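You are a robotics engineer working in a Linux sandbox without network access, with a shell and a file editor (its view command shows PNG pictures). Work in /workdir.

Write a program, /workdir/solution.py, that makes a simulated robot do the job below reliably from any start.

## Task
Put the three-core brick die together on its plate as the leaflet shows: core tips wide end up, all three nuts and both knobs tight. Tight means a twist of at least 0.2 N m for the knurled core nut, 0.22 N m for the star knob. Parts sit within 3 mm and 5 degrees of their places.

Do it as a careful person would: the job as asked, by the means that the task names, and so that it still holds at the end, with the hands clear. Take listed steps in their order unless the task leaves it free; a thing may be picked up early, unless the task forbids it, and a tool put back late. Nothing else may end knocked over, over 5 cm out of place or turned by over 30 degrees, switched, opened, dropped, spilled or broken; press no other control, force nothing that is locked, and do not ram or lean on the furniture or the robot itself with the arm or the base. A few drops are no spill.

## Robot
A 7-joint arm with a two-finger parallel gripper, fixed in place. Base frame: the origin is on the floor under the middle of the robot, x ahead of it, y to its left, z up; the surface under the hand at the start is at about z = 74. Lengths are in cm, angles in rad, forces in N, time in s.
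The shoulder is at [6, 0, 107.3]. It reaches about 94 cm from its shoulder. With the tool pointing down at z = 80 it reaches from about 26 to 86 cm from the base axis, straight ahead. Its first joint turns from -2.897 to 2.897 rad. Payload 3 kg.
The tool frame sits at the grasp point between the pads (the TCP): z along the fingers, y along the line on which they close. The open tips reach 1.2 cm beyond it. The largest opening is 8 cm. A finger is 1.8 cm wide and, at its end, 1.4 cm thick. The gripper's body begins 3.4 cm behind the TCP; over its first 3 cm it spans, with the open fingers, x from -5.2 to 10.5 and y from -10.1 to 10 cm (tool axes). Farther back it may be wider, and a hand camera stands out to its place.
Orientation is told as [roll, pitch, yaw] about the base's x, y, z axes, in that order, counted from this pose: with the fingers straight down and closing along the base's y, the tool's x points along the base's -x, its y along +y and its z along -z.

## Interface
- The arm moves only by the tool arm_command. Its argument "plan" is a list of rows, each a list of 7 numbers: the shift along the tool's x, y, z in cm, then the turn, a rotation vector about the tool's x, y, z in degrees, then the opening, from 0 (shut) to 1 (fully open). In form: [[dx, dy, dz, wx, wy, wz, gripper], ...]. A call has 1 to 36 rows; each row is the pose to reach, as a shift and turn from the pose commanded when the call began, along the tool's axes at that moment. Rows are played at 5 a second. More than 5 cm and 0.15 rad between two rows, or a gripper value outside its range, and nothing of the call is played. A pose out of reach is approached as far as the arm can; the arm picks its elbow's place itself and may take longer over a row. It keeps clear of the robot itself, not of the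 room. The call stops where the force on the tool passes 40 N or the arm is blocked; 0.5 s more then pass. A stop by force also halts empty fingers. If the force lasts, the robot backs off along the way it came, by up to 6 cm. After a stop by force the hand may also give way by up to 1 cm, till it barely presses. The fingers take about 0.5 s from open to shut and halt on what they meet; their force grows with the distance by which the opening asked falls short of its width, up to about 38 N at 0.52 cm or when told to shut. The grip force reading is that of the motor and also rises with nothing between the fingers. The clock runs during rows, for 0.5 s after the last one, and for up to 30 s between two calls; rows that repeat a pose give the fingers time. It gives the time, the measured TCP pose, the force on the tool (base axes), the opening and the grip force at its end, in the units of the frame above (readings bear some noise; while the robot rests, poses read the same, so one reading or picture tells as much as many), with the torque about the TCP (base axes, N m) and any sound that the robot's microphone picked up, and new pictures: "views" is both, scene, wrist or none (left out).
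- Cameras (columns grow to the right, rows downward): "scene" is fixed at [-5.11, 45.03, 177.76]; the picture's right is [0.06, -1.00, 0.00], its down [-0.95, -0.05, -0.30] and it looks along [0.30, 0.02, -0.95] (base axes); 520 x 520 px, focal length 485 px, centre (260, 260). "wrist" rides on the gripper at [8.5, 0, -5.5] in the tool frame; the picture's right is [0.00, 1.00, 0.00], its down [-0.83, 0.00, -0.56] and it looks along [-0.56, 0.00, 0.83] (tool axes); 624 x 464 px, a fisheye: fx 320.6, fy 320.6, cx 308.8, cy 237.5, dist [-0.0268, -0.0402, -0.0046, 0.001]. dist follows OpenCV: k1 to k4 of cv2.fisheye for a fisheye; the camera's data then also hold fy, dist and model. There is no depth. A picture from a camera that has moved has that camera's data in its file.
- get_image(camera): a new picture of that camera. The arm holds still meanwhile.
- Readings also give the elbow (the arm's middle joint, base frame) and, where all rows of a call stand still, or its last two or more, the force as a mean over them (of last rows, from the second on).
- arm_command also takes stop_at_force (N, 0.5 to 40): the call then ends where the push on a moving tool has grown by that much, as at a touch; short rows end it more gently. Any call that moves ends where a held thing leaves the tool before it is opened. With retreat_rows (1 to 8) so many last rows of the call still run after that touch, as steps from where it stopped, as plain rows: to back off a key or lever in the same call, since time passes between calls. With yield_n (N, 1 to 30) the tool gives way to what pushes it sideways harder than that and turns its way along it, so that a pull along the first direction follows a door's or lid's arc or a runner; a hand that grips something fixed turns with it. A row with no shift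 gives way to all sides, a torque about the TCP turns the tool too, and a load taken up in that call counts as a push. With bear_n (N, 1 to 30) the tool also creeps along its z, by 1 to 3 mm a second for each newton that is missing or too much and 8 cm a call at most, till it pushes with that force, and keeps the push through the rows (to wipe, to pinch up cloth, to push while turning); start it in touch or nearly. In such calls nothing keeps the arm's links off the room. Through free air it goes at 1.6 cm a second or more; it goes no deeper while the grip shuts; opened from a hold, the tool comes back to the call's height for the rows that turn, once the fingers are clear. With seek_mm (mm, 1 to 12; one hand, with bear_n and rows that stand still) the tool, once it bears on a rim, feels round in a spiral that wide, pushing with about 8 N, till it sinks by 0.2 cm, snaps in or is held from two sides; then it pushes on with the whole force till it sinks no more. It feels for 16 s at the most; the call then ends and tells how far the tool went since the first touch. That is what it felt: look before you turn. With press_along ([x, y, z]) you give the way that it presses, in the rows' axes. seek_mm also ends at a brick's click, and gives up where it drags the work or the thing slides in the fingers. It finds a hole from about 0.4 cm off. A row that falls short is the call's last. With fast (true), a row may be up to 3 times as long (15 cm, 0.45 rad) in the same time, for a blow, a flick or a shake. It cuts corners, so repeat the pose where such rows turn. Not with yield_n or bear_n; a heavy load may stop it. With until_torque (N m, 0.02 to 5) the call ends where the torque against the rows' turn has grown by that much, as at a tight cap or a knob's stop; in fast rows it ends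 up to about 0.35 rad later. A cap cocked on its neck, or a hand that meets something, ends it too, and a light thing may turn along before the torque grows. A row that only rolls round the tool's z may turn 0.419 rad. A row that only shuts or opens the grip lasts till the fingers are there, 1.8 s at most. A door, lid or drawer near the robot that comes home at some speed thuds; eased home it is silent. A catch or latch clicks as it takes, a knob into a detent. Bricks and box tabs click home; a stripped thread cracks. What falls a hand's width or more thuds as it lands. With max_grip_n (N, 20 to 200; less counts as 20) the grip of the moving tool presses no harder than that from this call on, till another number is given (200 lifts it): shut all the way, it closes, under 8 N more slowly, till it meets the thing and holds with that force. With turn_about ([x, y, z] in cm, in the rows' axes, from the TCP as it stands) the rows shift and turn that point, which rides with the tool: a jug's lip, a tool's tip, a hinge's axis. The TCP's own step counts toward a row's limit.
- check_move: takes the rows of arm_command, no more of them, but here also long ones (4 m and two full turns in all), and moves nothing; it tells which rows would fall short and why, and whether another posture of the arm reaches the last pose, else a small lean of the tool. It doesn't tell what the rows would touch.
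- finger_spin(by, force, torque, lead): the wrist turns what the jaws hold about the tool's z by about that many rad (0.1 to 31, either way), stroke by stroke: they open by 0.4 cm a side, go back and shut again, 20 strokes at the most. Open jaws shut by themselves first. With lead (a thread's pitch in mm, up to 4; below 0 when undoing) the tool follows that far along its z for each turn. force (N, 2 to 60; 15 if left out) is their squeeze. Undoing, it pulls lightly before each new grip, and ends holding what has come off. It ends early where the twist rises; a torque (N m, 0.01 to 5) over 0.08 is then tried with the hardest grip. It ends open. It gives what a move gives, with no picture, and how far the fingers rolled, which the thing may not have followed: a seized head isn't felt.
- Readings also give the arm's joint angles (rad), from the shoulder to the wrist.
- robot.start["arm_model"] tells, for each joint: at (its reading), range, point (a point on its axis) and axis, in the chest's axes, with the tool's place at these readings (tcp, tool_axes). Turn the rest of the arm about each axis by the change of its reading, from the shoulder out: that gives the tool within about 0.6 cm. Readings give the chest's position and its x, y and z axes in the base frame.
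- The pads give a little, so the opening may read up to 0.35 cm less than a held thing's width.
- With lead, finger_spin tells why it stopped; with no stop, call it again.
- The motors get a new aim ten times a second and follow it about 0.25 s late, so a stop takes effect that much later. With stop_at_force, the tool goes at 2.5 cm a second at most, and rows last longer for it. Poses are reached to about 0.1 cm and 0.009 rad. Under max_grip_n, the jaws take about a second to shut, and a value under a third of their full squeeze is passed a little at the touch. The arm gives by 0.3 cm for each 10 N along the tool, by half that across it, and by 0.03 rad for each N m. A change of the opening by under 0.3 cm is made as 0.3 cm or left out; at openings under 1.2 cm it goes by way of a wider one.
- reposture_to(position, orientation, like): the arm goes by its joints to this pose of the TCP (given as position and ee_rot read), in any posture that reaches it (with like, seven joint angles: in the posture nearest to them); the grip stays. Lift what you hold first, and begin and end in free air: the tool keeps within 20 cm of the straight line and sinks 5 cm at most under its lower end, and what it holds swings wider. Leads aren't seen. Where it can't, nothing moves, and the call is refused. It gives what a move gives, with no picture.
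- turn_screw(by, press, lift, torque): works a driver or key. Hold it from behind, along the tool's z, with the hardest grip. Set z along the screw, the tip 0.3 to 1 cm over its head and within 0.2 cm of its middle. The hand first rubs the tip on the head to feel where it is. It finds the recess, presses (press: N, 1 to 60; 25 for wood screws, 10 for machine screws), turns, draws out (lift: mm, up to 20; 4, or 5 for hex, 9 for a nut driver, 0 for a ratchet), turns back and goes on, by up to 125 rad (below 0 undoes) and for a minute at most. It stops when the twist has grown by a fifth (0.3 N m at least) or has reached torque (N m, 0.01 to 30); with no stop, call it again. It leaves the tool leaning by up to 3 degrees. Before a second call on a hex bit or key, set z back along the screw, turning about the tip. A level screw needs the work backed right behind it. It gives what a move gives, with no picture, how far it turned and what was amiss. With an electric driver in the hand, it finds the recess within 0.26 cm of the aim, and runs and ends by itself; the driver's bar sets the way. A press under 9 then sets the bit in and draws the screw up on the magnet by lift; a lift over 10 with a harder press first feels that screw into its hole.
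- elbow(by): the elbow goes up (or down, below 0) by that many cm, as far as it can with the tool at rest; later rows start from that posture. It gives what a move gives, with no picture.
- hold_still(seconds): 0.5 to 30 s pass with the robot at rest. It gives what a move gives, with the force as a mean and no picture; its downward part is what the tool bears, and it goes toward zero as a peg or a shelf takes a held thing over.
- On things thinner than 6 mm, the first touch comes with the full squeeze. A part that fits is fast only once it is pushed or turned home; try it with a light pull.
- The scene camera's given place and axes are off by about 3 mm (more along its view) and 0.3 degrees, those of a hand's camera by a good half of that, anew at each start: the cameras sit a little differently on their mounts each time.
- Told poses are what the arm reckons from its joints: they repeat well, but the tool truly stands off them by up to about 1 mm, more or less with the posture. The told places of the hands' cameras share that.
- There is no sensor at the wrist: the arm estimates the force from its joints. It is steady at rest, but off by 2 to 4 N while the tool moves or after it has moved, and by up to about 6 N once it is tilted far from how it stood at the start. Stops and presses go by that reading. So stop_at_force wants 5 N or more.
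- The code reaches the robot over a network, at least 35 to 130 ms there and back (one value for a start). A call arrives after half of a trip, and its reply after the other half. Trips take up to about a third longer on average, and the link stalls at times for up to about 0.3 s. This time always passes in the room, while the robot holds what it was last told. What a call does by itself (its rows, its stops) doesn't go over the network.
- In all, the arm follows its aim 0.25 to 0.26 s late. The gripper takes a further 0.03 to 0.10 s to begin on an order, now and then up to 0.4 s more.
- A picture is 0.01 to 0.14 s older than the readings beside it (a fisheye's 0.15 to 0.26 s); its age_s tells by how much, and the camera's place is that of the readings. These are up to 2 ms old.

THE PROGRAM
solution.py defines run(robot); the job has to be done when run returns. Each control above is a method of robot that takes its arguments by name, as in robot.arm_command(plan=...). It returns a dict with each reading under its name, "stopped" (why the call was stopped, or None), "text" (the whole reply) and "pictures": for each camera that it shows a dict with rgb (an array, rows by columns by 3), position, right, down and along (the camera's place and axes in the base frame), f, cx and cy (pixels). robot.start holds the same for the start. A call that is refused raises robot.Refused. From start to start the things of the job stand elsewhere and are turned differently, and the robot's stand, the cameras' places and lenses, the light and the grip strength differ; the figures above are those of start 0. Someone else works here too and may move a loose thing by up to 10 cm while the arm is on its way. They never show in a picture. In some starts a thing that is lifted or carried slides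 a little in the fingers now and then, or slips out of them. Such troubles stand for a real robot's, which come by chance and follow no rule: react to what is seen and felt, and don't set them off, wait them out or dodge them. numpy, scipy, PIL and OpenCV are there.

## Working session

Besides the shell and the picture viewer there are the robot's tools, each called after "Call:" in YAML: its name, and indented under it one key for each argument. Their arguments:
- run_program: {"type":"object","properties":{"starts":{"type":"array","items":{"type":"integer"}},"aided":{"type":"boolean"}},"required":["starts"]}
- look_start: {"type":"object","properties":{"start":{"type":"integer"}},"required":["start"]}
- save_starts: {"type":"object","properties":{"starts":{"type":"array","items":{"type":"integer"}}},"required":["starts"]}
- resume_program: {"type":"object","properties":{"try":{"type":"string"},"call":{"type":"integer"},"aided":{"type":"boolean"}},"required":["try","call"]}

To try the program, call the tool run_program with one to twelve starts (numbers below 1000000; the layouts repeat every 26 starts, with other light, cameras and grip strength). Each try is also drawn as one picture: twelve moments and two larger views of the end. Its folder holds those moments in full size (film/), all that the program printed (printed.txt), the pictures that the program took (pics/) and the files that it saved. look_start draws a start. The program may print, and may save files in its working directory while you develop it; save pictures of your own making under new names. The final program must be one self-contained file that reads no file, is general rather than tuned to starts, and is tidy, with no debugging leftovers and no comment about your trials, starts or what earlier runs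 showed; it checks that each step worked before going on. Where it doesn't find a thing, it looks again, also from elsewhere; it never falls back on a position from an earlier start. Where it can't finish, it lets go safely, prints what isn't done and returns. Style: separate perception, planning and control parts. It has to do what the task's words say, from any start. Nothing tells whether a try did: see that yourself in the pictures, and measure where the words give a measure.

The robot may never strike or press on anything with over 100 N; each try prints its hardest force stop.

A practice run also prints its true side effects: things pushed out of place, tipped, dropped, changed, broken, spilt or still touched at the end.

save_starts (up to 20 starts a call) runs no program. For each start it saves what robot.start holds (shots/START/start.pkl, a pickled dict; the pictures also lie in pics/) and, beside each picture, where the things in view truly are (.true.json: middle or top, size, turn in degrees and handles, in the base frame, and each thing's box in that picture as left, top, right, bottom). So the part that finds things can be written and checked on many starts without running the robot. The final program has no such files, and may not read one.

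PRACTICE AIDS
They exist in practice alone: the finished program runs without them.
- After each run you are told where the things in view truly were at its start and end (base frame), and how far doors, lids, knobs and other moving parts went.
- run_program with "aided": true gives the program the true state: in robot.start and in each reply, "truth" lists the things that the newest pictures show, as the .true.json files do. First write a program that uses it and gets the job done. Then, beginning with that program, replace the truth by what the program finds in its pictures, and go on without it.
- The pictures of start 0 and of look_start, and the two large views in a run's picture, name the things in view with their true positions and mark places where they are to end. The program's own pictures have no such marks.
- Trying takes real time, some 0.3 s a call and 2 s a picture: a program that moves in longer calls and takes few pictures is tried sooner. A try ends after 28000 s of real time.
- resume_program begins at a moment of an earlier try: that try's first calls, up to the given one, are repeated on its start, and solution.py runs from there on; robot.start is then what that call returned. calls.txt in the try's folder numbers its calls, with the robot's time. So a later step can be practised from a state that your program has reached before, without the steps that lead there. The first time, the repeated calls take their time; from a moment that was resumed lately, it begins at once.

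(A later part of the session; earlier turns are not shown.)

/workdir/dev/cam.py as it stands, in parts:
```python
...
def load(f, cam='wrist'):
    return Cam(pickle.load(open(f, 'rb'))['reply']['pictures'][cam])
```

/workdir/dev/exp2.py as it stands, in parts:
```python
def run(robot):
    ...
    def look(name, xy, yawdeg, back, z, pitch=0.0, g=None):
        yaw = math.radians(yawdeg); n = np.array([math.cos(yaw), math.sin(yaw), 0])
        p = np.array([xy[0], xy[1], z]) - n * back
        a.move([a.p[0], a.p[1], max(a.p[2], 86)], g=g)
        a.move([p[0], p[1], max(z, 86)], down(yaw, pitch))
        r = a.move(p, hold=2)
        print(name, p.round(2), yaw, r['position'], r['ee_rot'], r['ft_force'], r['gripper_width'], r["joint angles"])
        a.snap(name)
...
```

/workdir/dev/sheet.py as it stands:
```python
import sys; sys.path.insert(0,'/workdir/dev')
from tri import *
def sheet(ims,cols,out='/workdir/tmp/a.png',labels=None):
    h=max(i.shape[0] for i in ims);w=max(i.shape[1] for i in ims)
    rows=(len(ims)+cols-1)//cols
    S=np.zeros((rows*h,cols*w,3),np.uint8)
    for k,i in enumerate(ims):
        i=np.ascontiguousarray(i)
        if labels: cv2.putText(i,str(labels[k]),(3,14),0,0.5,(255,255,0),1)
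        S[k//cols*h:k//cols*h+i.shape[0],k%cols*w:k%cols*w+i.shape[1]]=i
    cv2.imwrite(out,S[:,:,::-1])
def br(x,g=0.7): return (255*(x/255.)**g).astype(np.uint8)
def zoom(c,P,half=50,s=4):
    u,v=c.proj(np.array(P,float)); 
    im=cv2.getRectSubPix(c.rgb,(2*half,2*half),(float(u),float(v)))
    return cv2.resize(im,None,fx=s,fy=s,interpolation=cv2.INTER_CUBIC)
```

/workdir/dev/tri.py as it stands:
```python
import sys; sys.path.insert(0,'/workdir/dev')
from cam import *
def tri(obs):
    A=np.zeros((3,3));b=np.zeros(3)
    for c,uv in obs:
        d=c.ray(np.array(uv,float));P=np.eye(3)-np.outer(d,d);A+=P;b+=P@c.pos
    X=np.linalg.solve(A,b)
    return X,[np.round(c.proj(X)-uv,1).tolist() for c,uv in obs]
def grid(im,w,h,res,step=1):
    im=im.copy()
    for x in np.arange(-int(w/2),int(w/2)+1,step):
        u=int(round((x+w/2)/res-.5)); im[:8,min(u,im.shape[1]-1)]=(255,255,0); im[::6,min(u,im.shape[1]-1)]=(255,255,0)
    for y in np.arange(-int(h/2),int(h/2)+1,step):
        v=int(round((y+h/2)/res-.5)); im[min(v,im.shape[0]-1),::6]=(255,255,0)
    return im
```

View /workdir/tmp/a.png

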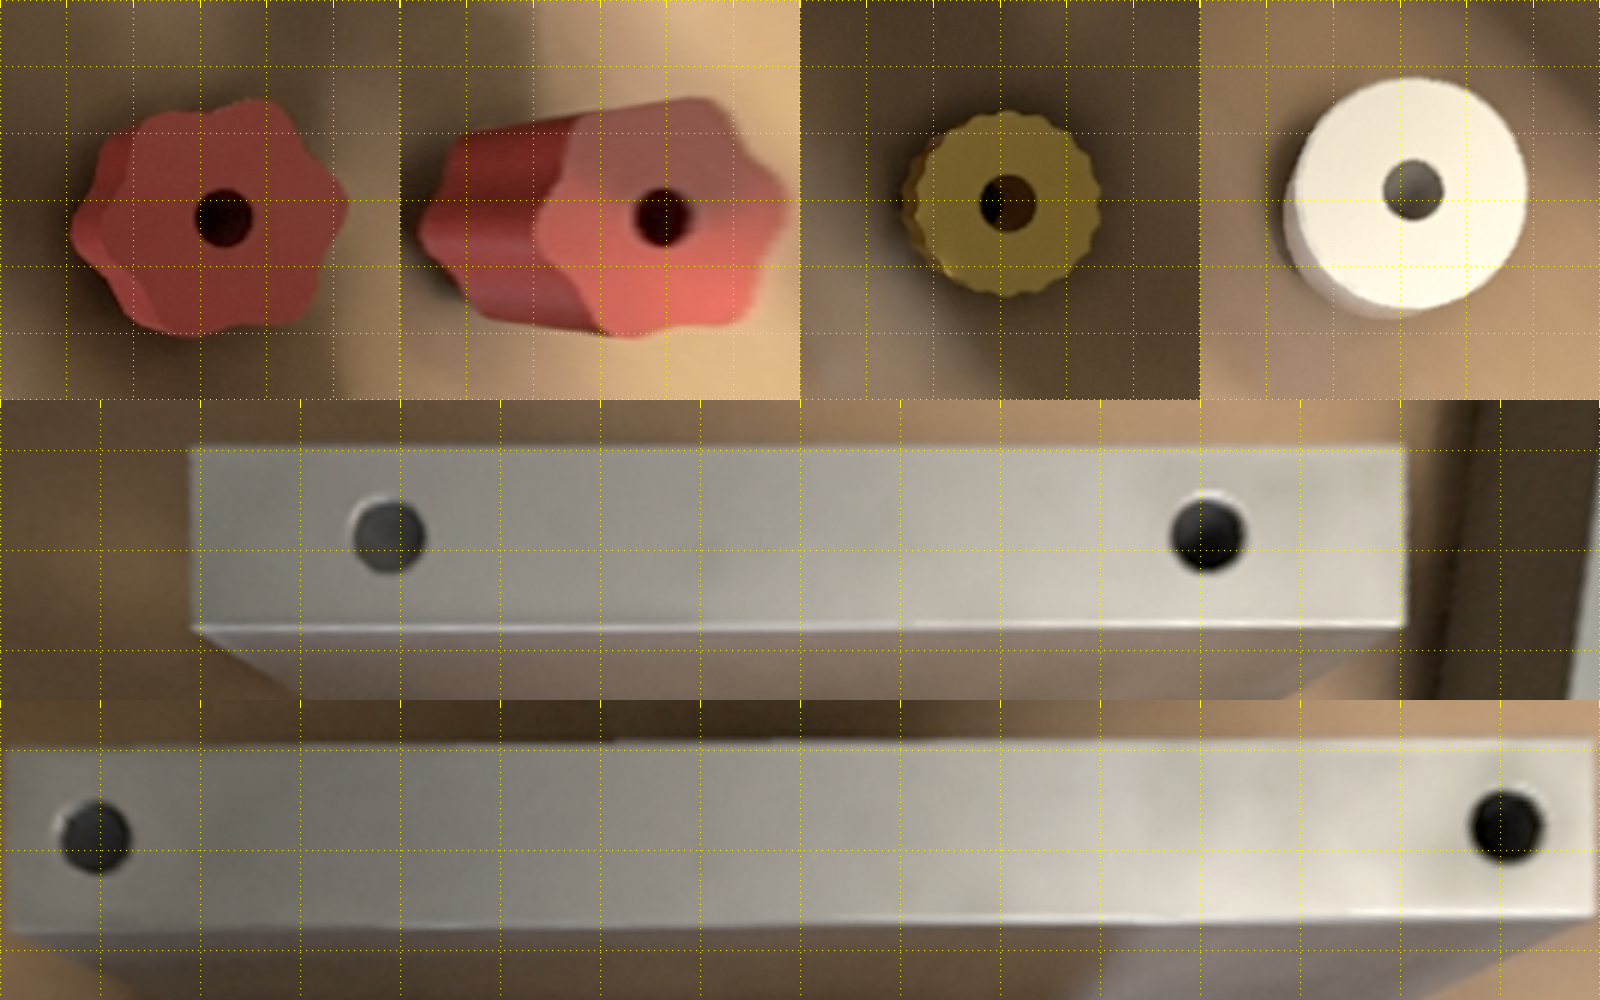

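```bash
mkdir -p /workdir/src && cd /workdir && cat > src/10_head.py <<'EOF'
"""Assembles the three-core brick die in the order of its leaflet.

Perception fits edge models of the plate and the parts to the pictures, planning
chooses parts, grips and paths, and control moves the arm and checks each step.
Lengths are in cm, angles in rad, forces in N; a pose is a 4 x 4 matrix.
"""
import math
from dataclasses import dataclass, field

import cv2
import numpy as np
from scipy.spatial.transform import Rotation

# =============================================================================
# Poses
# =============================================================================

TOOL_DOWN = np.diag([-1.0, 1.0, -1.0])


def pose(position=(0, 0, 0), rotation=None):
    matrix = np.eye(4)
    matrix[:3, 3] = position
    if rotation is not None:
        matrix[:3, :3] = rotation
    return matrix


def turn(vector):
    return Rotation.from_rotvec(vector).as_matrix()


def flat_pose(x, y, z, yaw=0.0):
    return pose((x, y, z), turn((0, 0, yaw)))


def hand_pose(position, yaw, lean=0.0):
    """The tool pointing down, its camera facing along yaw, its fingers leaning back by lean."""
    return pose(position, turn((0, 0, yaw)) @ turn((0, lean, 0)) @ TOOL_DOWN)


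def from_twist(twist):
    return pose(twist[:3], turn(twist[3:]))


def to_twist(matrix):
    return np.r_[matrix[:3, 3], Rotation.from_matrix(matrix[:3, :3]).as_rotvec()]


def inverse(matrix):
    rotation = matrix[:3, :3].T
    return pose(-rotation @ matrix[:3, 3], rotation)


def apply(matrix, points):
    return np.asarray(points, float) @ matrix[:3, :3].T + matrix[:3, 3]


def shifted(matrix, shift):
    return pose(shift) @ matrix


def yaw_of(matrix):
    return math.atan2(matrix[1, 0], matrix[0, 0])


def hand_yaw(matrix):
    return math.atan2(-matrix[0, 1], matrix[1, 1])


def heading(yaw):
    return np.array([math.cos(yaw), math.sin(yaw), 0.0])


def wrap(angle, period=2 * math.pi):
    return (angle + period / 2) % period - period / 2


def unit(vectors):
    return vectors / (np.linalg.norm(vectors, axis=-1, keepdims=True) + 1e-12)


EOF
cat > src/20_shapes.py <<'EOF'
# =============================================================================
# The kit: each part has its origin in the middle of its underside, x along it
# =============================================================================

TABLE_Z = 74.0
PLATE_HEIGHT = 2.4
NOTCH_DEPTH = 1.2
WALL_X, WALL_Y = 13.6, 6.9
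CORE_PITCH = 7.0
ROD_TOP = 6.2
DOWEL_HEIGHT = 1.4
CORNER_PIN_HEIGHT = 3.9
STUD_HEIGHT = 5.0


class Shape:
    """A rigid thing: sharp edges to look for, and convex solids that hide what lies behind."""

    def __init__(self):
        self.points = np.zeros((0, 3))
        self.tangents = np.zeros((0, 3))
        self.groups = np.zeros(0, int)
        self.cones = []
        self.solids = []

    def add_edge(self, points, tangents):
        group = self.groups.max(initial=-1) + 1
        self.points = np.vstack([self.points, points])
        self.tangents = np.vstack([self.tangents, unit(np.broadcast_to(tangents, points.shape))])
        self.groups = np.r_[self.groups, np.full(len(points), group)]

    def add_line(self, start, end):
        start, end = np.array(start, float), np.array(end, float)
        length = np.linalg.norm(end - start)
        count = int(np.clip(length / 0.25, 5, 12 + length * 1.5))
        share = np.linspace(0.15, length - 0.15, count)[:, None] / length
        self.add_edge(start + share * (end - start), end - start)

    def add_outline(self, corners, z):
        for start, end in zip(corners, corners[1:] + corners[:1]):
            self.add_line((*start, z), (*end, z))

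    def add_ring(self, x, y, z, radius, lobes=0, depth=0.0):
        count = int(12 + 16 * radius)
        angle = np.arange(count) * 2 * math.pi / count

        def rim(a):
            r = radius + depth * np.cos(lobes * a)
            return np.c_[x + r * np.cos(a), y + r * np.sin(a), np.full(count, z)]

        self.add_edge(rim(angle), rim(angle + 0.01) - rim(angle - 0.01))

    def add_block(self, low, high, edges=True):
        (x0, y0, z0), (x1, y1, z1) = low, high
        self.solids.append(np.c_[np.vstack([np.eye(3), -np.eye(3)]), [x1, y1, z1, -x0, -y0, -z0]])
        if edges:
            corners = [(x0, y0), (x1, y0), (x1, y1), (x0, y1)]
            self.add_outline(corners, z1)
            self.add_outline(corners, z0)
            for corner in corners:
                self.add_line((*corner, z0), (*corner, z1))

    def add_cone(self, x, y, z0, z1, r0, r1=None, outline=True):
        r1 = r0 if r1 is None else r1
        angle = np.arange(10) * math.pi / 5
        slope = (r1 - r0) / (z1 - z0)
        normals = np.c_[np.cos(angle), np.sin(angle), np.full(10, -slope)]
        sides = np.c_[normals, normals @ (x, y, z0) + 0.95 * r0] / math.hypot(1, slope)
        self.solids.append(np.vstack([sides, (0, 0, 1, z1), (0, 0, -1, -z0)]))
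        if outline:
            self.cones.append((x, y, z0, z1, r0, r1))

    def edges_from(self, eye):
        """The sharp edges, and the outlines of the round faces as seen from eye."""
        points, tangents, groups = [self.points], [self.tangents], [self.groups]
        for x, y, z0, z1, r0, r1 in self.cones:
            radius_at_eye = r0 + (r1 - r0) * (eye[2] - z0) / (z1 - z0)
            ratio = radius_at_eye / (math.hypot(eye[0] - x, eye[1] - y) + 1e-9)
            if abs(ratio) > 0.95:
                continue
            share = np.linspace(0.15, 0.85, int(3 + 1.5 * (z1 - z0)))[:, None]
            for side in (-1, 1):
                out = heading(math.atan2(eye[1] - y, eye[0] - x) + side * math.acos(ratio))
                start, end = (x, y, z0) + r0 * out, (x, y, z1) + r1 * out
                points.append(start + share * (end - start))
                tangents.append(np.tile(unit(end - start), (len(share), 1)))
                groups.append(np.full(len(share), groups[-1].max() + 1))
        return np.vstack(points), np.vstack(tangents), np.concatenate(groups)

    def hides(self, eye, points, margin):
        """Which points lie behind this shape, grown by margin, as seen from eye."""
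        hidden = np.zeros(len(points), bool)
        rays = points - eye
        for planes in self.solids:
            room = planes[:, 3] + margin - planes[:, :3] @ eye
            rate = rays @ planes[:, :3].T
            rate[np.abs(rate) < 1e-9] = 1e-9
            crossing = room / rate
            enter = np.where(rate < 0, crossing, 0.0).max(axis=1).clip(0)
            leave = np.where(rate > 0, crossing, 1.0).min(axis=1).clip(max=1)
            hidden |= enter < leave
        return hidden


def plate_shape():
    shape, top = Shape(), PLATE_HEIGHT
    floor = top - NOTCH_DEPTH
    outer = [(-17, -9), (17, -9), (17, 9), (-17, 9)]
    half = [(12.7, -6), (12.7, -0.86), (14.56, -0.86), (14.56, 0.86), (12.7, 0.86), (12.7, 6)]
    shape.add_outline(outer, top)
    shape.add_outline(half + [(-x, -y) for x, y in half], top)
    for s in (-1, 1):
        def block(x0, x1, y0, y1, z0, z1, edges=False):
            corners = np.array([(s * x0, s * y0, z0), (s * x1, s * y1, z1)])
            shape.add_block(corners.min(axis=0), corners.max(axis=0), edges)

        block(-17, 17, 6, 9, 0, top)
        block(12.7, 17, 0.86, 9, 0, top)
        block(12.7, 17, -9, -0.86, 0, top)
        block(14.56, 17, -9, 9, 0, top)
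        block(12.7, 17, -9, 9, 0, floor)
        block(-0.68, 0.68, 6, 7.8, top, top + 2.95, edges=True)
        shape.add_cone(0, s * WALL_Y, top + 2.95, top + STUD_HEIGHT, 0.4)
        for t in (-1, 1):
            shape.add_ring(t * 15.7, s * 7.5, top, 0.5)
            shape.add_cone(t * WALL_X, s * WALL_Y, top, top + CORNER_PIN_HEIGHT, 0.3)
            for x in (2.7, 10.7):
                shape.add_cone(t * x, s * WALL_Y, top, top + DOWEL_HEIGHT, 0.3)
    return shape


def bar_shape(length, width, height, holes=(), rods=()):
    shape = Shape()
    shape.add_block((-length / 2, -width / 2, 0), (length / 2, width / 2, height))
    for x, radius in holes:
        shape.add_ring(x, 0, height, radius)
        shape.add_ring(x, 0, 0, radius)
    for x in rods:
        shape.add_cone(x, 0, height, ROD_TOP, 0.4)
        shape.add_ring(x, 0, ROD_TOP, 0.34)
    return shape


def round_shape(profile, bore, lobes=0, depth=0.0):
    """A turned part with a bore, from its (height, radius) profile."""
    shape = Shape()
    for z, radius in (profile[-1], profile[0]):
        shape.add_ring(0, 0, z, radius, lobes, depth)
        shape.add_ring(0, 0, z, bore)
    for (z0, r0), (z1, r1) in zip(profile, profile[1:]):
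        shape.add_cone(0, 0, z0, z1, r0 - depth, r1 - depth, outline=not lobes)
    return shape


def hand_shape(opening):
    """The fingers and the gripper's body in the tool frame."""
    shape, gap = Shape(), opening / 2
    shape.add_block((-3.0, -10, -9), (2.2, 10, -3.4), edges=False)
    for s in (-1, 1):
        for y0, y1, z0, z1, x in ((0, 1.45, -0.9, 1.0, 0.9), (0.9, 2.1, -2.2, -0.9, 1.0),
                                  (0.9, 2.7, -3.4, -1.6, 1.05)):
            ys = sorted((s * (gap + y0), s * (gap + y1)))
            shape.add_block((-x, ys[0], z0), (x, ys[1], z1), edges=False)
    return shape


EOF
cat > src/30_vision.py <<'EOF'
# =============================================================================
# Perception: pictures and edge fitting
# =============================================================================

CAMERA_MOUNT = pose((8.505, 0.0, -5.375), turn((0, -0.5978, 0)) @ turn((0, 0, math.pi / 2)))
FISHEYE_LIMIT = 1.0


class View:
    """A picture with its camera; for the wrist camera also the tool that carries it."""

    def __init__(self, picture, opening=None, mount_error=None):
        self.rgb = picture["rgb"]
        self.focal = np.array([picture["f"], picture.get("fy", picture["f"])])
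        self.centre = np.array([picture["cx"], picture["cy"]])
        self.dist = picture.get("dist")
        axes = np.array([picture["right"], picture["down"], picture["along"]], float).T
        self.told = pose(picture["position"], Rotation.from_matrix(axes).as_matrix())
        self.tool = None if opening is None else self.told @ inverse(CAMERA_MOUNT)
        self.hand = [] if opening is None else [(hand_shape(opening), self.tool)]
        self.image = cv2.GaussianBlur(self.rgb.astype(np.float32), (0, 0), 0.6)
        self.correct(np.zeros(6) if mount_error is None else mount_error)

    def correct(self, mount_error):
        self.pose = self.told @ from_twist(mount_error)
        self.eye = self.pose[:3, 3]

    def _stretch(self, angle):
        square = angle * angle
        k = self.dist
        return 1 + square * (k[0] + square * (k[1] + square * (k[2] + square * k[3])))

    def project(self, points):
        local = (np.asarray(points, float) - self.eye) @ self.pose[:3, :3]
        if self.dist is None:
            scale = 1 / np.maximum(local[..., 2], 1e-3)
        else:
            radius = np.hypot(local[..., 0], local[..., 1]) + 1e-9
            angle = np.arctan2(radius, local[..., 2]).clip(max=1.3)
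            scale = angle * self._stretch(angle) / radius
        return local[..., :2] * scale[..., None] * self.focal + self.centre

    def rays(self, pixels):
        plane = (np.asarray(pixels, float) - self.centre) / self.focal
        radius = np.linalg.norm(plane, axis=-1, keepdims=True) + 1e-9
        if self.dist is None:
            angle = np.arctan(radius)
        else:
            angle = radius
            for _ in range(12):
                angle = (radius / self._stretch(angle)).clip(max=1.3)
        local = np.concatenate([plane / radius * np.sin(angle), np.cos(angle)], axis=-1)
        return local @ self.pose[:3, :3].T

    def in_frame(self, pixels, border=4):
        size = np.array(self.rgb.shape[1::-1])
        inside = ((pixels > border) & (pixels < size - 1 - border)).all(axis=-1)
        if self.dist is not None:
            radius = np.linalg.norm(pixels - self.centre, axis=-1)
            inside &= radius < FISHEYE_LIMIT * self._stretch(FISHEYE_LIMIT) * self.focal[0] - border
        return inside

    def sees(self, points, others=(), margin=0.1):
        """Which points are in the picture and behind neither the hand nor the other things."""
        seen = self.in_frame(self.project(points))
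        for shape, place in [*self.hand, *others]:
            back = inverse(place)
            seen[seen] = ~shape.hides(apply(back, self.eye), apply(back, points[seen]), margin)
        return seen

    def sample(self, pixels, image=None):
        pixels = np.asarray(pixels, np.float32)
        rows = pixels.reshape(-1, pixels.shape[-2], 2)
        image = self.image if image is None else image
        values = cv2.remap(image, rows, None, cv2.INTER_LINEAR, borderMode=cv2.BORDER_REPLICATE)
        return values.reshape(pixels.shape[:-1] + image.shape[2:])


@dataclass
class Edges:
    """Model edge points in one view, with the picture's edges that were found beside them."""
    view: View
    local: np.ndarray
    groups: np.ndarray
    pixels: np.ndarray
    normals: np.ndarray
    offsets: np.ndarray = None
    strength: np.ndarray = None

    def misses(self, place):
        """The distances in pixels to the found edges, and their slopes by the points' shifts."""
        world = apply(place, self.local)
        pixels = self.view.project(world)
        slopes = [((self.view.project(world + 0.01 * axis) - pixels) * self.normals).sum(1) / 0.01
                  for axis in np.eye(3)]
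        return ((pixels - self.pixels) * self.normals).sum(1) - self.offsets, np.array(slopes).T


def visible_edges(view, shape, place, others=()):
    eye = apply(inverse(place), view.eye)
    local, tangents, groups = shape.edges_from(eye)
    world = apply(place, local)
    pixels = view.project(world)
    along = (view.project(apply(place, local + 0.01 * tangents)) - pixels) / 0.01
    scale = view.focal[0] / np.linalg.norm(world - view.eye, axis=1)
    keep = (np.linalg.norm(along, axis=1) > 0.25 * scale) & ~shape.hides(eye, local, -0.02)
    keep[keep] = view.sees(world[keep], others)
    along = unit(along[keep])
    return Edges(view, local[keep], groups[keep], pixels[keep], np.c_[-along[:, 1], along[:, 0]])


def match_edges(view, shape, place, others, reach):
    """Looks across each visible model edge for the nearest clear step in colour."""
    edges = visible_edges(view, shape, place, others)
    if not len(edges.local):
        edges.offsets = edges.strength = np.zeros(0)
        return edges
    steps = np.arange(-reach - 1.5, reach + 1.75, 0.5)
    across = edges.pixels[:, None] + steps[:, None] * edges.normals[:, None]
    along = edges.normals[:, None, ::-1] * (1, -1)
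    profile = sum(view.sample(across + k * along) for k in (-1, 0, 1)) / 3
    slope = np.linalg.norm(profile[:, 2:] - profile[:, :-2], axis=2)
    before, here, after = slope[:, :-2], slope[:, 1:-1], slope[:, 2:]
    contrast = here / (profile[:, 2:-2].mean(axis=2) + 40)
    closeness = np.exp(-0.5 * (steps[2:-2] / (0.7 * reach)) ** 2)
    merit = np.sqrt(contrast.clip(max=0.4)) * closeness * ((here >= before) & (here > after))
    pick = np.arange(len(merit)), merit.argmax(axis=1)
    curve = (2 * here - before - after)[pick].clip(1e-6)
    edges.offsets = steps[2:-2][pick[1]] + (0.25 * (after - before)[pick] / curve).clip(-0.25, 0.25)
    edges.strength = ((contrast[pick] - 0.03) / 0.07).clip(0, 1) * (merit[pick] > 0)
    return edges


def robust_weights(edges, misses, reach):
    return edges.strength / (1 + (misses / (0.25 * reach)) ** 2) ** 2


def by_twist(slopes, points, frame):
    """Turns slopes by point shifts into slopes by a twist of frame that carries the points."""
    return np.c_[slopes @ frame[:3, :3], np.cross(points - frame[:3, 3], slopes) @ frame[:3, :3]]


@dataclass
class Fit:
    """A fitted pose, the share of its visible edges that was found, and its uncertainty."""
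    pose: np.ndarray
    support: float
    count: int
    spread: np.ndarray
    edges: list


def fit_pose(views, shape, start, freedom, others=(), reaches=(8, 5, 3, 2, 2), frame=None):
    """Fits a pose to the views. freedom says how far it may go along and about each axis."""
    frame = start if frame is None else frame
    inner = inverse(frame) @ start
    prior = np.diag(1 / np.maximum(freedom, 1e-5) ** 2)
    twist = np.zeros(6)
    for reach in reaches:
        place = frame @ from_twist(twist) @ inner
        matches = [match_edges(view, shape, place, others, reach) for view in views]
        for _ in range(3):
            moved = frame @ from_twist(twist)
            normal, pull = prior.copy(), -prior @ twist
            for edges in matches:
                misses, slopes = edges.misses(moved @ inner)
                rows = by_twist(slopes, apply(moved @ inner, edges.local), moved)
                weighted = rows.T * robust_weights(edges, misses, reach)
                normal += weighted @ rows
                pull -= weighted @ misses
            twist += np.linalg.solve(normal, pull)
    place = frame @ from_twist(twist) @ inner
    matches = [match_edges(view, shape, place, others, 2) for view in views]
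    found = np.concatenate([edges.strength * (np.abs(edges.offsets) < 1.0) for edges in matches])
    support = float(found.mean()) if len(found) else 0.0
    return Fit(place, support, len(found), np.sqrt(np.diag(np.linalg.inv(normal))), matches)


def calibrate_mount(views, shape, place, others=()):
    """Finds how the wrist camera sits on its mount from views of one thing at several headings."""
    freedom = np.array([2, 2, 0.05, 0.001, 0.001, 0.1, 0.2, 0.2, 0.2, 0.004, 0.004, 0.004])
    prior = np.diag(10 / freedom ** 2)
    state = np.zeros(12)
    for reach in (8, 6, 4, 3, 2, 2):
        current = place @ from_twist(state[:6])
        matches = [match_edges(view, shape, current, others, reach) for view in views]
        for _ in range(3):
            current = place @ from_twist(state[:6])
            normal, pull = prior.copy(), -prior @ state
            for edges in matches:
                misses, slopes = edges.misses(current)
                world = apply(current, edges.local)
                rows = np.c_[by_twist(slopes, world, current),
                             -by_twist(slopes, world, edges.view.pose)]
                weighted = rows.T * robust_weights(edges, misses, reach)
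                normal += weighted @ rows
                pull -= weighted @ misses
            state += np.linalg.solve(normal, pull)
            for view in views:
                view.correct(state[6:])
    return state[6:], place @ from_twist(state[:6])


EOF
cat > dev/dbg.py <<'EOF'
import sys,glob,pickle,json,os
sys.path.insert(0,'/workdir/dev')
from sheet import sheet, br
_src=''.join(open(f).read() for f in sorted(glob.glob('/workdir/src/[0-9]*.py')))
exec(compile(_src,'sol','exec'),globals())
np.set_printoptions(precision=3,suppress=True,linewidth=170)
def ld(f,err=None):
    z=pickle.load(open(f,'rb')); return View(z['reply']['pictures']['wrist'],z['last']['gripper_width'],err)
def overlay(view,matches,s=2,box=None,g=0.7):
    im=cv2.resize(br(view.rgb,g),None,fx=s,fy=s,interpolation=cv2.INTER_CUBIC)
    for e in matches:
        if e.view is not view: continue
        for k,p in enumerate(e.pixels):
            ok=e.offsets is None or (abs(e.offsets[k])<1 and e.strength[k]>0.5)
            q=np.round(((p+.5)*s-.5)*16).astype(int)
            cv2.circle(im,tuple(int(v) for v in q),16,(0,255,0) if ok else (255,0,255),-1,cv2.LINE_AA,4)
    if box is not None:
        x0,y0,x1,y1=[int(max(0,v)*s) for v in box]; im=im[y0:y1,x0:x1]
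    return im
def crop(view,matches,P,half=60,s=3,g=0.7):
    u,v=view.project(np.array(P,float)); u=min(max(u,half),view.rgb.shape[1]-half); v=min(max(v,half),view.rgb.shape[0]-half)
    return overlay(view,matches,s,(int(u)-half,int(v)-half,int(u)+half,int(v)+half),g)
EOF
python3 - <<'EOF'
import sys,time; sys.path.insert(0,'dev')
from dbg import *
print(to_twist(CAMERA_MOUNT))
d='runs/004_start0/'
V=[ld(d+f'cal{k}.pkl') for k in range(5)]
P=plate_shape(); T=flat_pose(38,52.1,74,np.radians(-44.9))
t=time.time()
err,T=calibrate_mount(V,P,T); print(err, CAMERA_MOUNT[:3,:3]@err[:3], to_twist(T),time.time()-t)
W=V+[ld(d+'post.pkl',err)]+[ld(f'runs/003_start0/plate{k}.pkl',err) for k in range(7)]
F=[]
for v in W:
    f=fit_pose([v],P,T,np.array([1,1,1,.02,.02,.05])); F.append(f)
    print(to_twist(inverse(T)@f.pose)*[1,1,1,100,100,100],round(f.support,2),f.count,f.spread*[1,1,1,100,100,100])
sheet([overlay(W[k],F[k].edges,2)[:,100:1150] for k in (0,5)],2)
EOF
```

```text
[ 8.505  0.    -5.375 -0.468 -0.468  1.52 ]
[ 0.046 -0.029 -0.027  0.001 -0.    -0.   ] [ 0.039  0.046 -0.006] [37.99  52.144 74.     0.    -0.    -0.785] 0.17645716667175293
[ 0.014  0.009  0.013  0.252  0.131 -0.025] 0.86 538 [0.01  0.006 0.017 0.221 0.132 0.074]
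[ 0.013 -0.013  0.003  0.516  0.188  0.139] 0.86 617 [0.009 0.007 0.014 0.205 0.108 0.067]
[ 0.019 -0.007 -0.009  0.135  0.086  0.036] 0.86 672 [0.007 0.006 0.01  0.172 0.091 0.05 ]
[-0.022  0.011 -0.011  0.398 -0.059 -0.019] 0.84 620 [0.008 0.007 0.014 0.222 0.103 0.063]
[-0.013 -0.006 -0.013  0.21   0.044 -0.109] 0.82 537 [0.01  0.006 0.016 0.24  0.13  0.077]
[-0.01   0.001  0.041  0.127  0.07   0.105] 0.83 570 [0.007 0.01  0.008 0.112 0.065 0.065]
[-0.025 -0.017  0.021 -0.142  0.045 -0.024] 0.85 783 [0.007 0.009 0.011 0.151 0.1   0.066]
[-0.004  0.024 -0.044  0.814 -0.007 -0.008] 0.79 427 [0.007 0.013 0.027 0.323 0.158 0.097]
[ 0.031  0.013  0.021  0.25   0.099 -0.016] 0.83 591 [0.008 0.006 0.009 0.149 0.073 0.06 ]
[ 0.035  0.017 -0.009  0.35   0.119  0.017] 0.85 540 [0.007 0.008 0.015 0.194 0.095 0.064]
[ 0.027 -0.01   0.032 -0.019  0.133  0.096] 0.88 677 [0.006 0.013 0.01  0.126 0.077 0.076]
[-0.016  0.012  0.057  0.214 -0.121 -0.094] 0.8 587 [0.007 0.013 0.01  0.118 0.084 0.086]
[-0.014 -0.016  0.049  0.215 -0.064  0.015] 0.85 571 [0.008 0.017 0.013 0.139 0.089 0.089]
```

View /workdir/tmp/a.png

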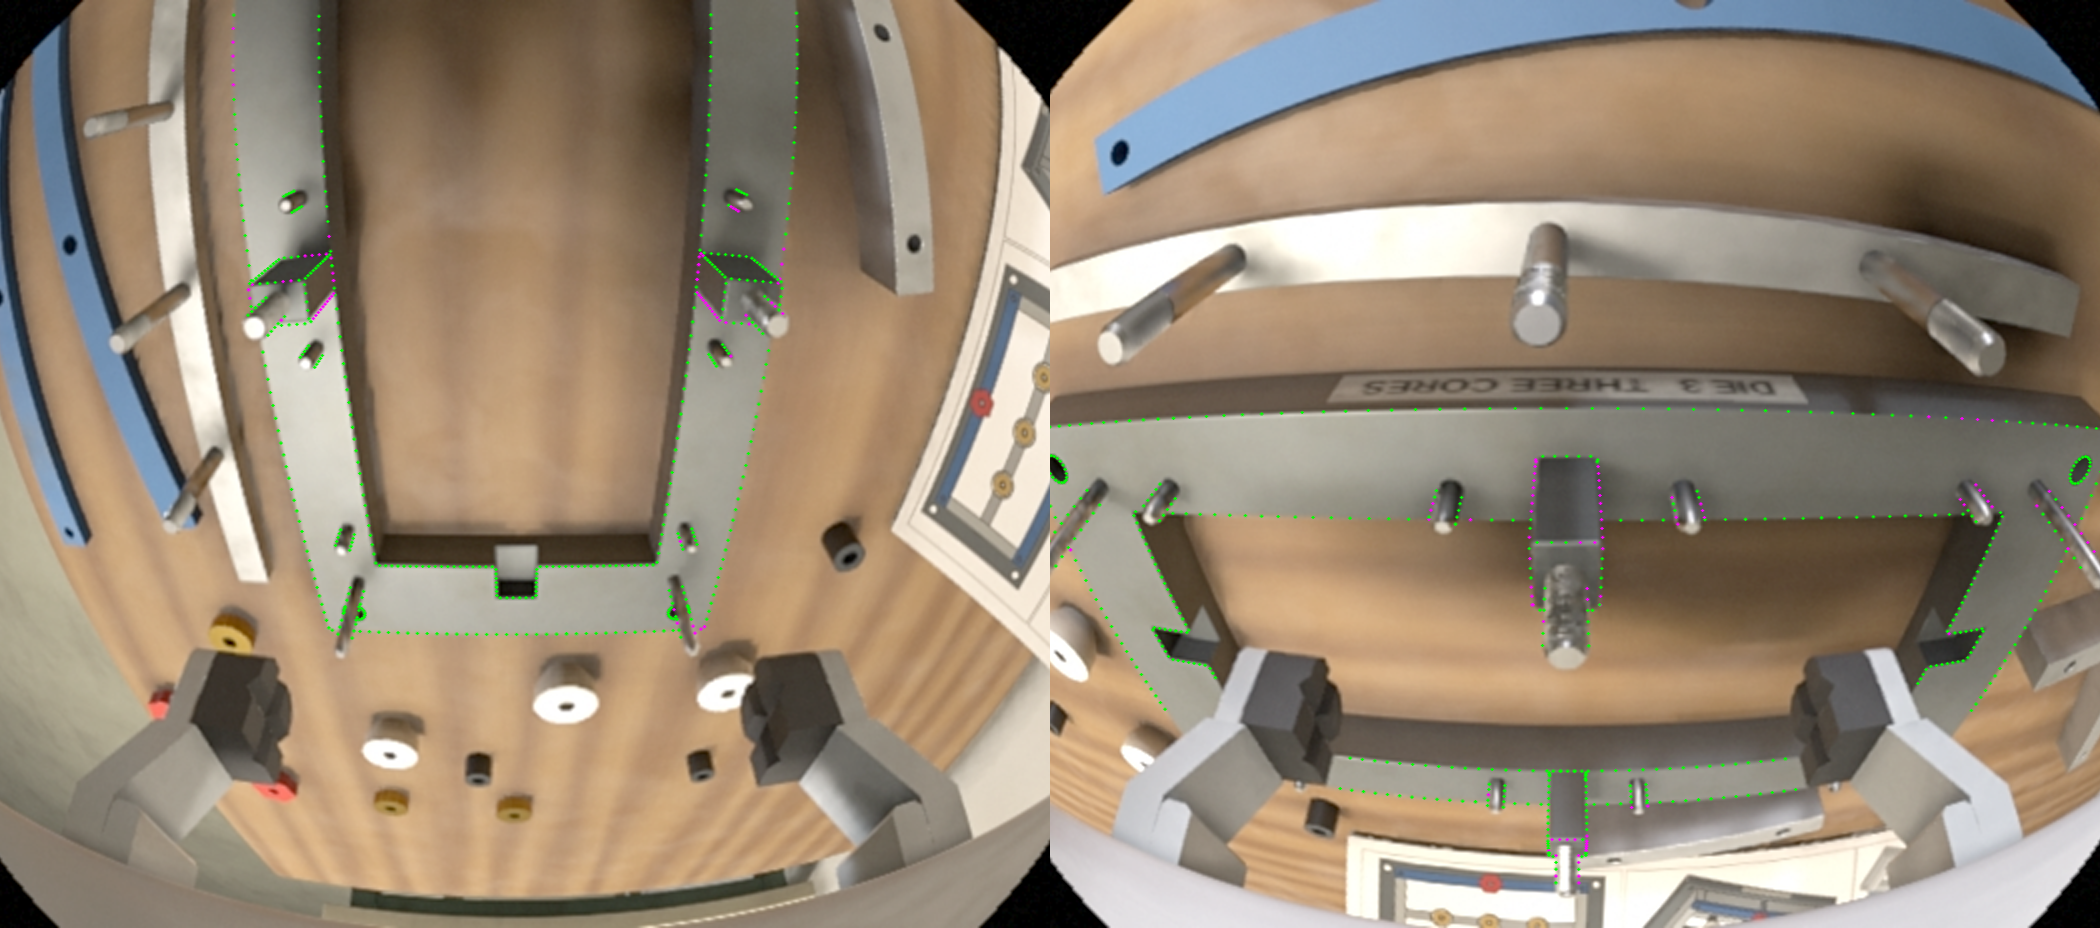

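```bash
cd /workdir; cat > dev/dims.py <<'EOF'
import sys,time; sys.path.insert(0,'/workdir/dev')
from dbg import *
from scipy.optimize import least_squares
def fit_dims(build,par,views,poses,sig,shared=False):
    names=list(par); x=np.array([par[n] for n in names],float); nv=1 if shared else len(views); tw=np.zeros((nv,6))
    for reach in (4,3,2,2):
        sh=build(**dict(zip(names,x))); rows=[];res=[];W=[]
        pert=[build(**dict(zip(names,x+1e-4*np.eye(len(x))[i]))) for i in range(len(x))]
        for k,v in enumerate(views):
            j=0 if shared else k
            T=poses[k]@from_twist(tw[j]); e=match_edges(v,sh,T,(),reach); eye=apply(inverse(T),v.eye)
            allp=sh.edges_from(eye)[0]; idx=[np.argmin(np.abs(allp-p).sum(1)) for p in e.local]
            m,s=e.misses(T); J=np.zeros((len(m),len(x)+6*nv))
            for i,ps in enumerate(pert):
                q=ps.edges_from(eye)[0]
                if q.shape!=allp.shape: print('count',names[i]); continue
                J[:,i]=(((q-allp)[idx]/1e-4)@T[:3,:3].T*s).sum(1)
            J[:,len(x)+6*j:len(x)+6*j+6]=by_twist(s,apply(T,e.local),T)
            rows.append(J);res.append(m);W.append(robust_weights(e,m,reach*1.5))
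        J=np.vstack(rows);m=np.concatenate(res);w=np.concatenate(W)
        pr=np.r_[np.full(len(x),1/0.5**2),np.tile(1/np.array(sig)**2,nv)]
        N=(J.T*w)@J+np.diag(pr); d=np.linalg.solve(N,-(J.T*w)@m-pr*np.r_[np.zeros(len(x)),tw.ravel()])
        x+=d[:len(x)]; tw+=d[len(x):].reshape(nv,6)
    sd=np.sqrt(np.diag(np.linalg.inv(N)))
    print({n:(round(float(a),3),round(float(b),3)) for n,a,b in zip(names,x,sd)}, 'rms',np.sqrt((w*m*m).sum()/w.sum()).round(2))
    return dict(zip(names,x)),tw
if __name__=='__main__':
    def plate(ox,oy,wx,wy,nx,ny,hx,hy,hr,px,py,pz,cx,cy,ch,cr,d1,d2,dy,dh,dr,sh,sr,tr,ts,nd,top):
        s=Shape()
        s.add_outline([(-ox,-oy),(ox,-oy),(ox,oy),(-ox,oy)],2.4)
        s.add_outline([(-ox,-oy),(ox,-oy),(ox,oy),(-ox,oy)],2.4-top)
        half=[(wx,-wy),(wx,-ny),(nx,-ny),(nx,ny),(wx,ny),(wx,wy)]
        s.add_outline(half+[(-x,-y) for x,y in half],2.4)
        s.solids=plate_shape().solids[:5]+plate_shape().solids[13:18]
        for a in (-1,1):
            s.add_line((a*wx,-.8,2.4-nd),(a*wx,.8,2.4-nd))
            s.add_block((-px,a*6.9-py,2.4),(px,a*6.9+py,2.4+pz))
            s.add_cone(0,a*6.9,5.35,7.2,sr); s.add_ring(0,a*6.9,2.4+sh,ts)
            for t in (-1,1):
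                s.add_ring(t*hx,a*hy,2.4,hr); s.add_cone(t*cx,a*cy,2.4,6.0,cr); s.add_ring(t*cx,a*cy,2.4+ch,tr)
                for x in (d1,d2):
                    s.add_cone(t*x,a*dy,2.4,3.5,dr); s.add_ring(t*x,a*dy,2.4+dh,tr)
        return s
    d='runs/004_start0/'
    V=[ld(d+f'cal{k}.pkl') for k in range(5)]
    err,T=calibrate_mount(V,plate_shape(),flat_pose(38,52.1,74,np.radians(-44.9)))
    W=V+[ld(d+'post.pkl',err)]+[ld(f'runs/003_start0/plate{k}.pkl',err) for k in range(7)]
    par=dict(ox=17.01,oy=9.01,wx=12.71,wy=6.01,nx=14.56,ny=.86,hx=15.7,hy=7.5,hr=.48,px=.63,py=.86,pz=2.95,cx=13.6,cy=6.9,ch=3.9,cr=.3,d1=2.7,d2=10.7,dy=6.9,dh=1.4,dr=.3,sh=5.1,sr=.4,tr=.2,ts=.3,nd=1.2,top=2.4)
    par,tw=fit_dims(plate,par,W,[T]*len(W),[.03,.03,.03,.001,.001,.001])
    par,tw=fit_dims(plate,par,W,[T]*len(W),[.03,.03,.03,.001,.001,.001]); print(tw*[1,1,1,100,100,100])
    def bridge(L,w,h,p,H,r,t):
        s=Shape(); s.add_block((-L/2,-w/2,0),(L/2,w/2,h))
        for x in (-p,0,p): s.add_cone(x,0,1.2,6,r); s.add_ring(x,0,H,t)
        return s
    W=[ld(d+'post.pkl',err),V[0],V[2]]+[ld(f'runs/003_start0/plate{k}.pkl',err) for k in (0,4,5,6,7,8)]
    B=flat_pose(29.5,43.1,74,np.radians(-46)); B=fit_pose(W,bar_shape(29,1.6,1.2),B,[1,1,.01,0,0,.1]).pose; print(to_twist(B))
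    for p in (6.5,7.0,7.5): fit_dims(bridge,dict(L=29.01,w=1.6,h=1.2,p=p,H=6.2,r=.4,t=.3),W,[B]*len(W),[.03,.03,.03,.001,.001,.001])
    def bar(L,w,h,p,r,rc=None):
        return bar_shape(L,w,h,[(-p,r),(p,r)]+([(0,rc)] if rc else []))
    W=[ld(f'runs/003_start0/plate{k}.pkl',err) for k in (4,5,6,7,8,9,10)]+[ld(d+'post.pkl',err)]
    B=fit_pose(W,bar_shape(29,1.8,1),flat_pose(23.5,41.1,74,np.radians(-36)),[1,1,.01,0,0,.1]).pose
    fit_dims(bar,dict(L=29.01,w=1.8,h=1.01,p=13.6,r=.36,rc=.46),W,[B]*len(W),[.03,.03,.03,.001,.001,.001])
    W=[ld(d+n+'.pkl',err) for n in ('lin_a','lin_b','f1')]
    B=fit_pose(W,bar_shape(11.9,1.8,3),flat_pose(21.1,71,74,np.radians(-37)),[1,1,.01,0,0,.1]).pose
    fit_dims(bar,dict(L=11.9,w=1.8,h=3.01,p=4.0,r=.36),W,[B]*len(W),[.03,.03,.03,.001,.001,.001])
    for n,b,par,xy in [('knob',lambda h,r,b,dp:round_shape([(0,r),(h,r)],b,6,dp),dict(h=1.5,r=1.67,b=.42,dp=.12),(41.3,15.8)),
        ('nut',lambda h,r,b:round_shape([(0,r),(h,r)],b),dict(h=1.3,r=1.33,b=.42),(40.8,27.3)),
        ('tip',lambda h,r,b,r0,h1:round_shape([(0,r0),(h1,r),(h,r)],b),dict(h=2.2,r=1.7,b=.45,r0=1.1,h1=1.3),(52.7,26.4)),
        ('slv',lambda h,r,b:round_shape([(0,r),(h,r)],b),dict(h=1.8,r=.9,b=.45),(70.3,37.6))]:
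        W=[ld(d+n+s+'.pkl',err) for s in ('_a','_b')]
        f=fit_pose(W,b(**par),flat_pose(*xy,74,0.12),[1,1,.2,0,0,.3 if n=='knob' else 0]); print(n,to_twist(f.pose),f.support)
        par,tw=fit_dims(b,par,W,[f.pose]*2,[.1,.1,.1,.001,.001,.05],True); print(tw)
EOF
python3 dev/dims.py
```

```text
{'ox': (17.01, 0.007), 'oy': (9.004, 0.004), 'wx': (12.706, 0.006), 'wy': (5.998, 0.003), 'nx': (14.579, 0.01), 'ny': (0.87, 0.006), 'hx': (15.716, 0.008), 'hy': (7.505, 0.006), 'hr': (0.513, 0.004), 'px': (0.632, 0.003), 'py': (0.869, 0.004), 'pz': (2.91, 0.01), 'cx': (13.615, 0.007), 'cy': (6.909, 0.005), 'ch': (3.919, 0.012), 'cr': (0.29, 0.004), 'd1': (2.672, 0.004), 'd2': (10.679, 0.006), 'dy': (6.898, 0.004), 'dh': (1.411, 0.006), 'dr': (0.29, 0.004), 'sh': (4.968, 0.008), 'sr': (0.405, 0.005), 'tr': (0.153, 0.002), 'ts': (0.297, 0.004), 'nd': (1.327, 0.015), 'top': (2.165, 0.012)} rms 0.26
{'ox': (17.011, 0.007), 'oy': (9.005, 0.004), 'wx': (12.706, 0.006), 'wy': (5.998, 0.003), 'nx': (14.58, 0.01), 'ny': (0.87, 0.006), 'hx': (15.717, 0.008), 'hy': (7.505, 0.006), 'hr': (0.513, 0.004), 'px': (0.631, 0.003), 'py': (0.871, 0.004), 'pz': (2.901, 0.01), 'cx': (13.624, 0.007), 'cy': (6.91, 0.005), 'ch': (3.946, 0.012), 'cr': (0.29, 0.004), 'd1': (2.671, 0.004), 'd2': (10.678, 0.006), 'dy': (6.898, 0.004), 'dh': (1.413, 0.006), 'dr': (0.29, 0.004), 'sh': (4.965, 0.008), 'sr': (0.405, 0.005), 'tr': (0.15, 0.002), 'ts': (0.298, 0.004), 'nd': (1.327, 0.015), 'top': (2.164, 0.012)} rms 0.26
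[[-0.011  0.011  0.006  0.008  0.027 -0.027]
 [-0.013 -0.004 -0.001  0.041 -0.02  -0.   ]
 [ 0.017 -0.005 -0.019  0.051  0.045  0.026]
 [ 0.001  0.013 -0.01   0.035  0.028  0.036]
 [ 0.014 -0.005 -0.004  0.018  0.039 -0.056]
 [-0.011  0.008  0.029  0.063  0.029  0.061]
 [-0.023 -0.005  0.002 -0.005  0.056  0.034]
 [-0.015 -0.01   0.018  0.073  0.006 -0.01 ]
 [ 0.025  0.011  0.019  0.092  0.052 -0.046]
 [ 0.044  0.01   0.008  0.057  0.042  0.03 ]
 [ 0.025  0.007  0.017  0.009  0.021  0.02 ]
 [-0.011  0.017  0.043  0.1   -0.033  0.021]
 [-0.023 -0.024  0.046  0.064 -0.068  0.016]]
[29.54  43.168 74.008 -0.    -0.    -0.804]
{'L': (29.097, 0.034), 'w': (1.59, 0.006), 'h': (1.28, 0.018), 'p': (6.509, 0.011), 'H': (6.25, 0.018), 'r': (0.393, 0.005), 't': (0.308, 0.005)} rms 0.37
{'L': (29.103, 0.034), 'w': (1.592, 0.006), 'h': (1.253, 0.018), 'p': (7.102, 0.012), 'H': (6.237, 0.016), 'r': (0.39, 0.005), 't': (0.304, 0.005)} rms 0.38
{'L': (29.071, 0.035), 'w': (1.593, 0.006), 'h': (1.25, 0.018), 'p': (7.375, 0.012), 'H': (6.234, 0.016), 'r': (0.392, 0.005), 't': (0.304, 0.004)} rms 0.37
{'L': (29.19, 0.028), 'w': (1.808, 0.006), 'h': (1.028, 0.011), 'p': (13.708, 0.014), 'r': (0.341, 0.007), 'rc': (0.453, 0.007)} rms 0.3
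{'L': (11.985, 0.03), 'w': (1.805, 0.009), 'h': (3.065, 0.021), 'p': (4.035, 0.014), 'r': (0.361, 0.006)} rms 0.36
knob [41.268 15.763 74.296  0.     0.     0.145] 0.7263011336326599
{'h': (1.452, 0.031), 'r': (1.662, 0.006), 'b': (0.418, 0.007), 'dp': (0.129, 0.008)} rms 0.22
[[-0.004  0.001  0.053  0.     0.    -0.003]]
nut [40.78  27.286 74.252 -0.     0.     0.12 ] 0.8060409426689148
{'h': (1.32, 0.038), 'r': (1.323, 0.006), 'b': (0.417, 0.006)} rms 0.36
[[-0.004 -0.003 -0.011 -0.    -0.     0.   ]]
tip [52.733 26.444 74.193  0.    -0.     0.12 ] 0.6939088702201843
{'h': (2.18, 0.056), 'r': (1.699, 0.006), 'b': (0.437, 0.011), 'r0': (1.073, 0.049), 'h1': (0.996, 0.067)} rms 0.34
[[-0.001  0.002  0.027  0.    -0.     0.   ]]
slv [70.299 37.65  74.243  0.    -0.     0.12 ] 0.8648574352264404
{'h': (1.799, 0.018), 'r': (0.894, 0.005), 'b': (0.439, 0.006)} rms 0.21
[[-0.011 -0.004  0.014 -0.    -0.     0.   ]]
```

```bash
cd /workdir; python3 - <<'EOF'
import re
s=open('src/20_shapes.py').read()
s=s.replace("PLATE_HEIGHT = 2.4","PLATE_HEIGHT = 2.2").replace("CORE_PITCH = 7.0","CORE_PITCH = 7.2").replace("CORNER_PIN_HEIGHT = 3.9","CORNER_PIN_HEIGHT = 3.9\nLINER_X, DOWEL_SPAN = 6.675, 4.0")
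s=s.replace("half = [(12.7, -6), (12.7, -0.86), (14.56, -0.86), (14.56, 0.86), (12.7, 0.86), (12.7, 6)]","half = [(12.7, -6), (12.7, -0.87), (14.57, -0.87), (14.57, 0.87), (12.7, 0.87), (12.7, 6)]")
s=s.replace("0.86, 9","0.87, 9").replace("-9, -0.86","-9, -0.87").replace("block(14.56","block(14.57")
s=s.replace("block(-0.68, 0.68, 6, 7.8, top, top + 2.95, edges=True)","block(-0.63, 0.63, 6.03, 7.77, top, top + 2.9, edges=True)")
s=s.replace("        shape.add_cone(0, s * WALL_Y, top + 2.95, top + STUD_HEIGHT, 0.4)\n","        shape.add_pin(0, s * WALL_Y, top + 2.9, top + STUD_HEIGHT, 0.4, 0.3)\n")
s=s.replace("shape.add_cone(t * WALL_X, s * WALL_Y, top, top + CORNER_PIN_HEIGHT, 0.3)","shape.add_pin(t * WALL_X, s * WALL_Y, top, top + CORNER_PIN_HEIGHT, 0.29, 0.15)")
s=s.replace("for x in (2.7, 10.7):\n                shape.add_cone(t * x, s * WALL_Y, top, top + DOWEL_HEIGHT, 0.3)","for x in (LINER_X - DOWEL_SPAN, LINER_X + DOWEL_SPAN):\n                shape.add_pin(t * x, s * WALL_Y, top, top + DOWEL_HEIGHT, 0.29, 0.15)")
s=s.replace("        shape.add_cone(x, 0, height, ROD_TOP, 0.4)\n        shape.add_ring(x, 0, ROD_TOP, 0.34)\n","        shape.add_pin(x, 0, height, ROD_TOP, 0.4, 0.3)\n")
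s=s.replace("    def edges_from(self","""    def add_pin(self, x, y, z0, z1, radius, tip_radius):
        self.add_cone(x, y, z0, z1 - 0.15, radius)
        if tip_radius > 0.2:
            self.add_ring(x, y, z1, tip_radius)

    def edges_from(self""")
open('src/20_shapes.py','w').write(s)
s=open('dev/dims.py').read()
s=s.replace('2.4','2.2').replace('5.35,7.2','5.15,7.0').replace('6.0,cr','5.8,cr').replace('3.5,dr','3.3,dr').replace('for p in (6.5,7.0,7.5)','for p in (7.2,)').replace('sh=5.1','sh=5.0')
open('dev/dims.py','w').write(s)
EOF
python3 dev/dims.py | grep -v '^ \[\|^\[\['
```

```text
{'ox': (17.009, 0.007), 'oy': (9.003, 0.004), 'wx': (12.706, 0.005), 'wy': (5.997, 0.003), 'nx': (14.578, 0.01), 'ny': (0.87, 0.006), 'hx': (15.715, 0.008), 'hy': (7.503, 0.006), 'hr': (0.512, 0.004), 'px': (0.632, 0.003), 'py': (0.869, 0.004), 'pz': (2.911, 0.01), 'cx': (13.615, 0.007), 'cy': (6.909, 0.005), 'ch': (3.922, 0.012), 'cr': (0.29, 0.004), 'd1': (2.672, 0.004), 'd2': (10.678, 0.006), 'dy': (6.897, 0.004), 'dh': (1.412, 0.006), 'dr': (0.29, 0.004), 'sh': (4.967, 0.008), 'sr': (0.405, 0.005), 'tr': (0.153, 0.002), 'ts': (0.298, 0.004), 'nd': (1.327, 0.015), 'top': (2.164, 0.012)} rms 0.26
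{'ox': (17.01, 0.007), 'oy': (9.003, 0.004), 'wx': (12.706, 0.005), 'wy': (5.998, 0.003), 'nx': (14.579, 0.01), 'ny': (0.871, 0.006), 'hx': (15.716, 0.008), 'hy': (7.503, 0.006), 'hr': (0.513, 0.004), 'px': (0.631, 0.003), 'py': (0.871, 0.004), 'pz': (2.904, 0.01), 'cx': (13.623, 0.007), 'cy': (6.909, 0.005), 'ch': (3.942, 0.012), 'cr': (0.29, 0.004), 'd1': (2.67, 0.004), 'd2': (10.678, 0.006), 'dy': (6.897, 0.004), 'dh': (1.414, 0.006), 'dr': (0.289, 0.004), 'sh': (4.967, 0.008), 'sr': (0.405, 0.005), 'tr': (0.15, 0.002), 'ts': (0.298, 0.004), 'nd': (1.327, 0.015), 'top': (2.164, 0.012)} rms 0.26
[29.492 43.13  74.028  0.     0.    -0.804]
{'L': (29.081, 0.029), 'w': (1.578, 0.006), 'h': (1.164, 0.015), 'p': (7.222, 0.008), 'H': (6.151, 0.013), 'r': (0.392, 0.003), 't': (0.298, 0.003)} rms 0.28
{'L': (29.052, 0.026), 'w': (1.805, 0.005), 'h': (0.966, 0.009), 'p': (13.634, 0.013), 'r': (0.343, 0.006), 'rc': (0.448, 0.006)} rms 0.19
{'L': (11.917, 0.027), 'w': (1.786, 0.009), 'h': (2.988, 0.019), 'p': (4.016, 0.011), 'r': (0.358, 0.005)} rms 0.28
knob [41.287 15.762 74.108  0.     0.     0.144] 0.7327344417572021
{'h': (1.47, 0.03), 'r': (1.662, 0.006), 'b': (0.418, 0.007), 'dp': (0.128, 0.008)} rms 0.23
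nut [40.798 27.285 74.068 -0.     0.     0.12 ] 0.8126468658447266
{'h': (1.317, 0.037), 'r': (1.323, 0.006), 'b': (0.417, 0.006)} rms 0.36
tip [52.746 26.454 74.012  0.    -0.     0.12 ] 0.7006663084030151
{'h': (2.178, 0.056), 'r': (1.699, 0.006), 'b': (0.438, 0.011), 'r0': (1.075, 0.049), 'h1': (0.994, 0.067)} rms 0.34
slv [70.315 37.659 74.06  -0.    -0.     0.12 ] 0.8645097017288208
{'h': (1.799, 0.019), 'r': (0.895, 0.005), 'b': (0.439, 0.006)} rms 0.21
```

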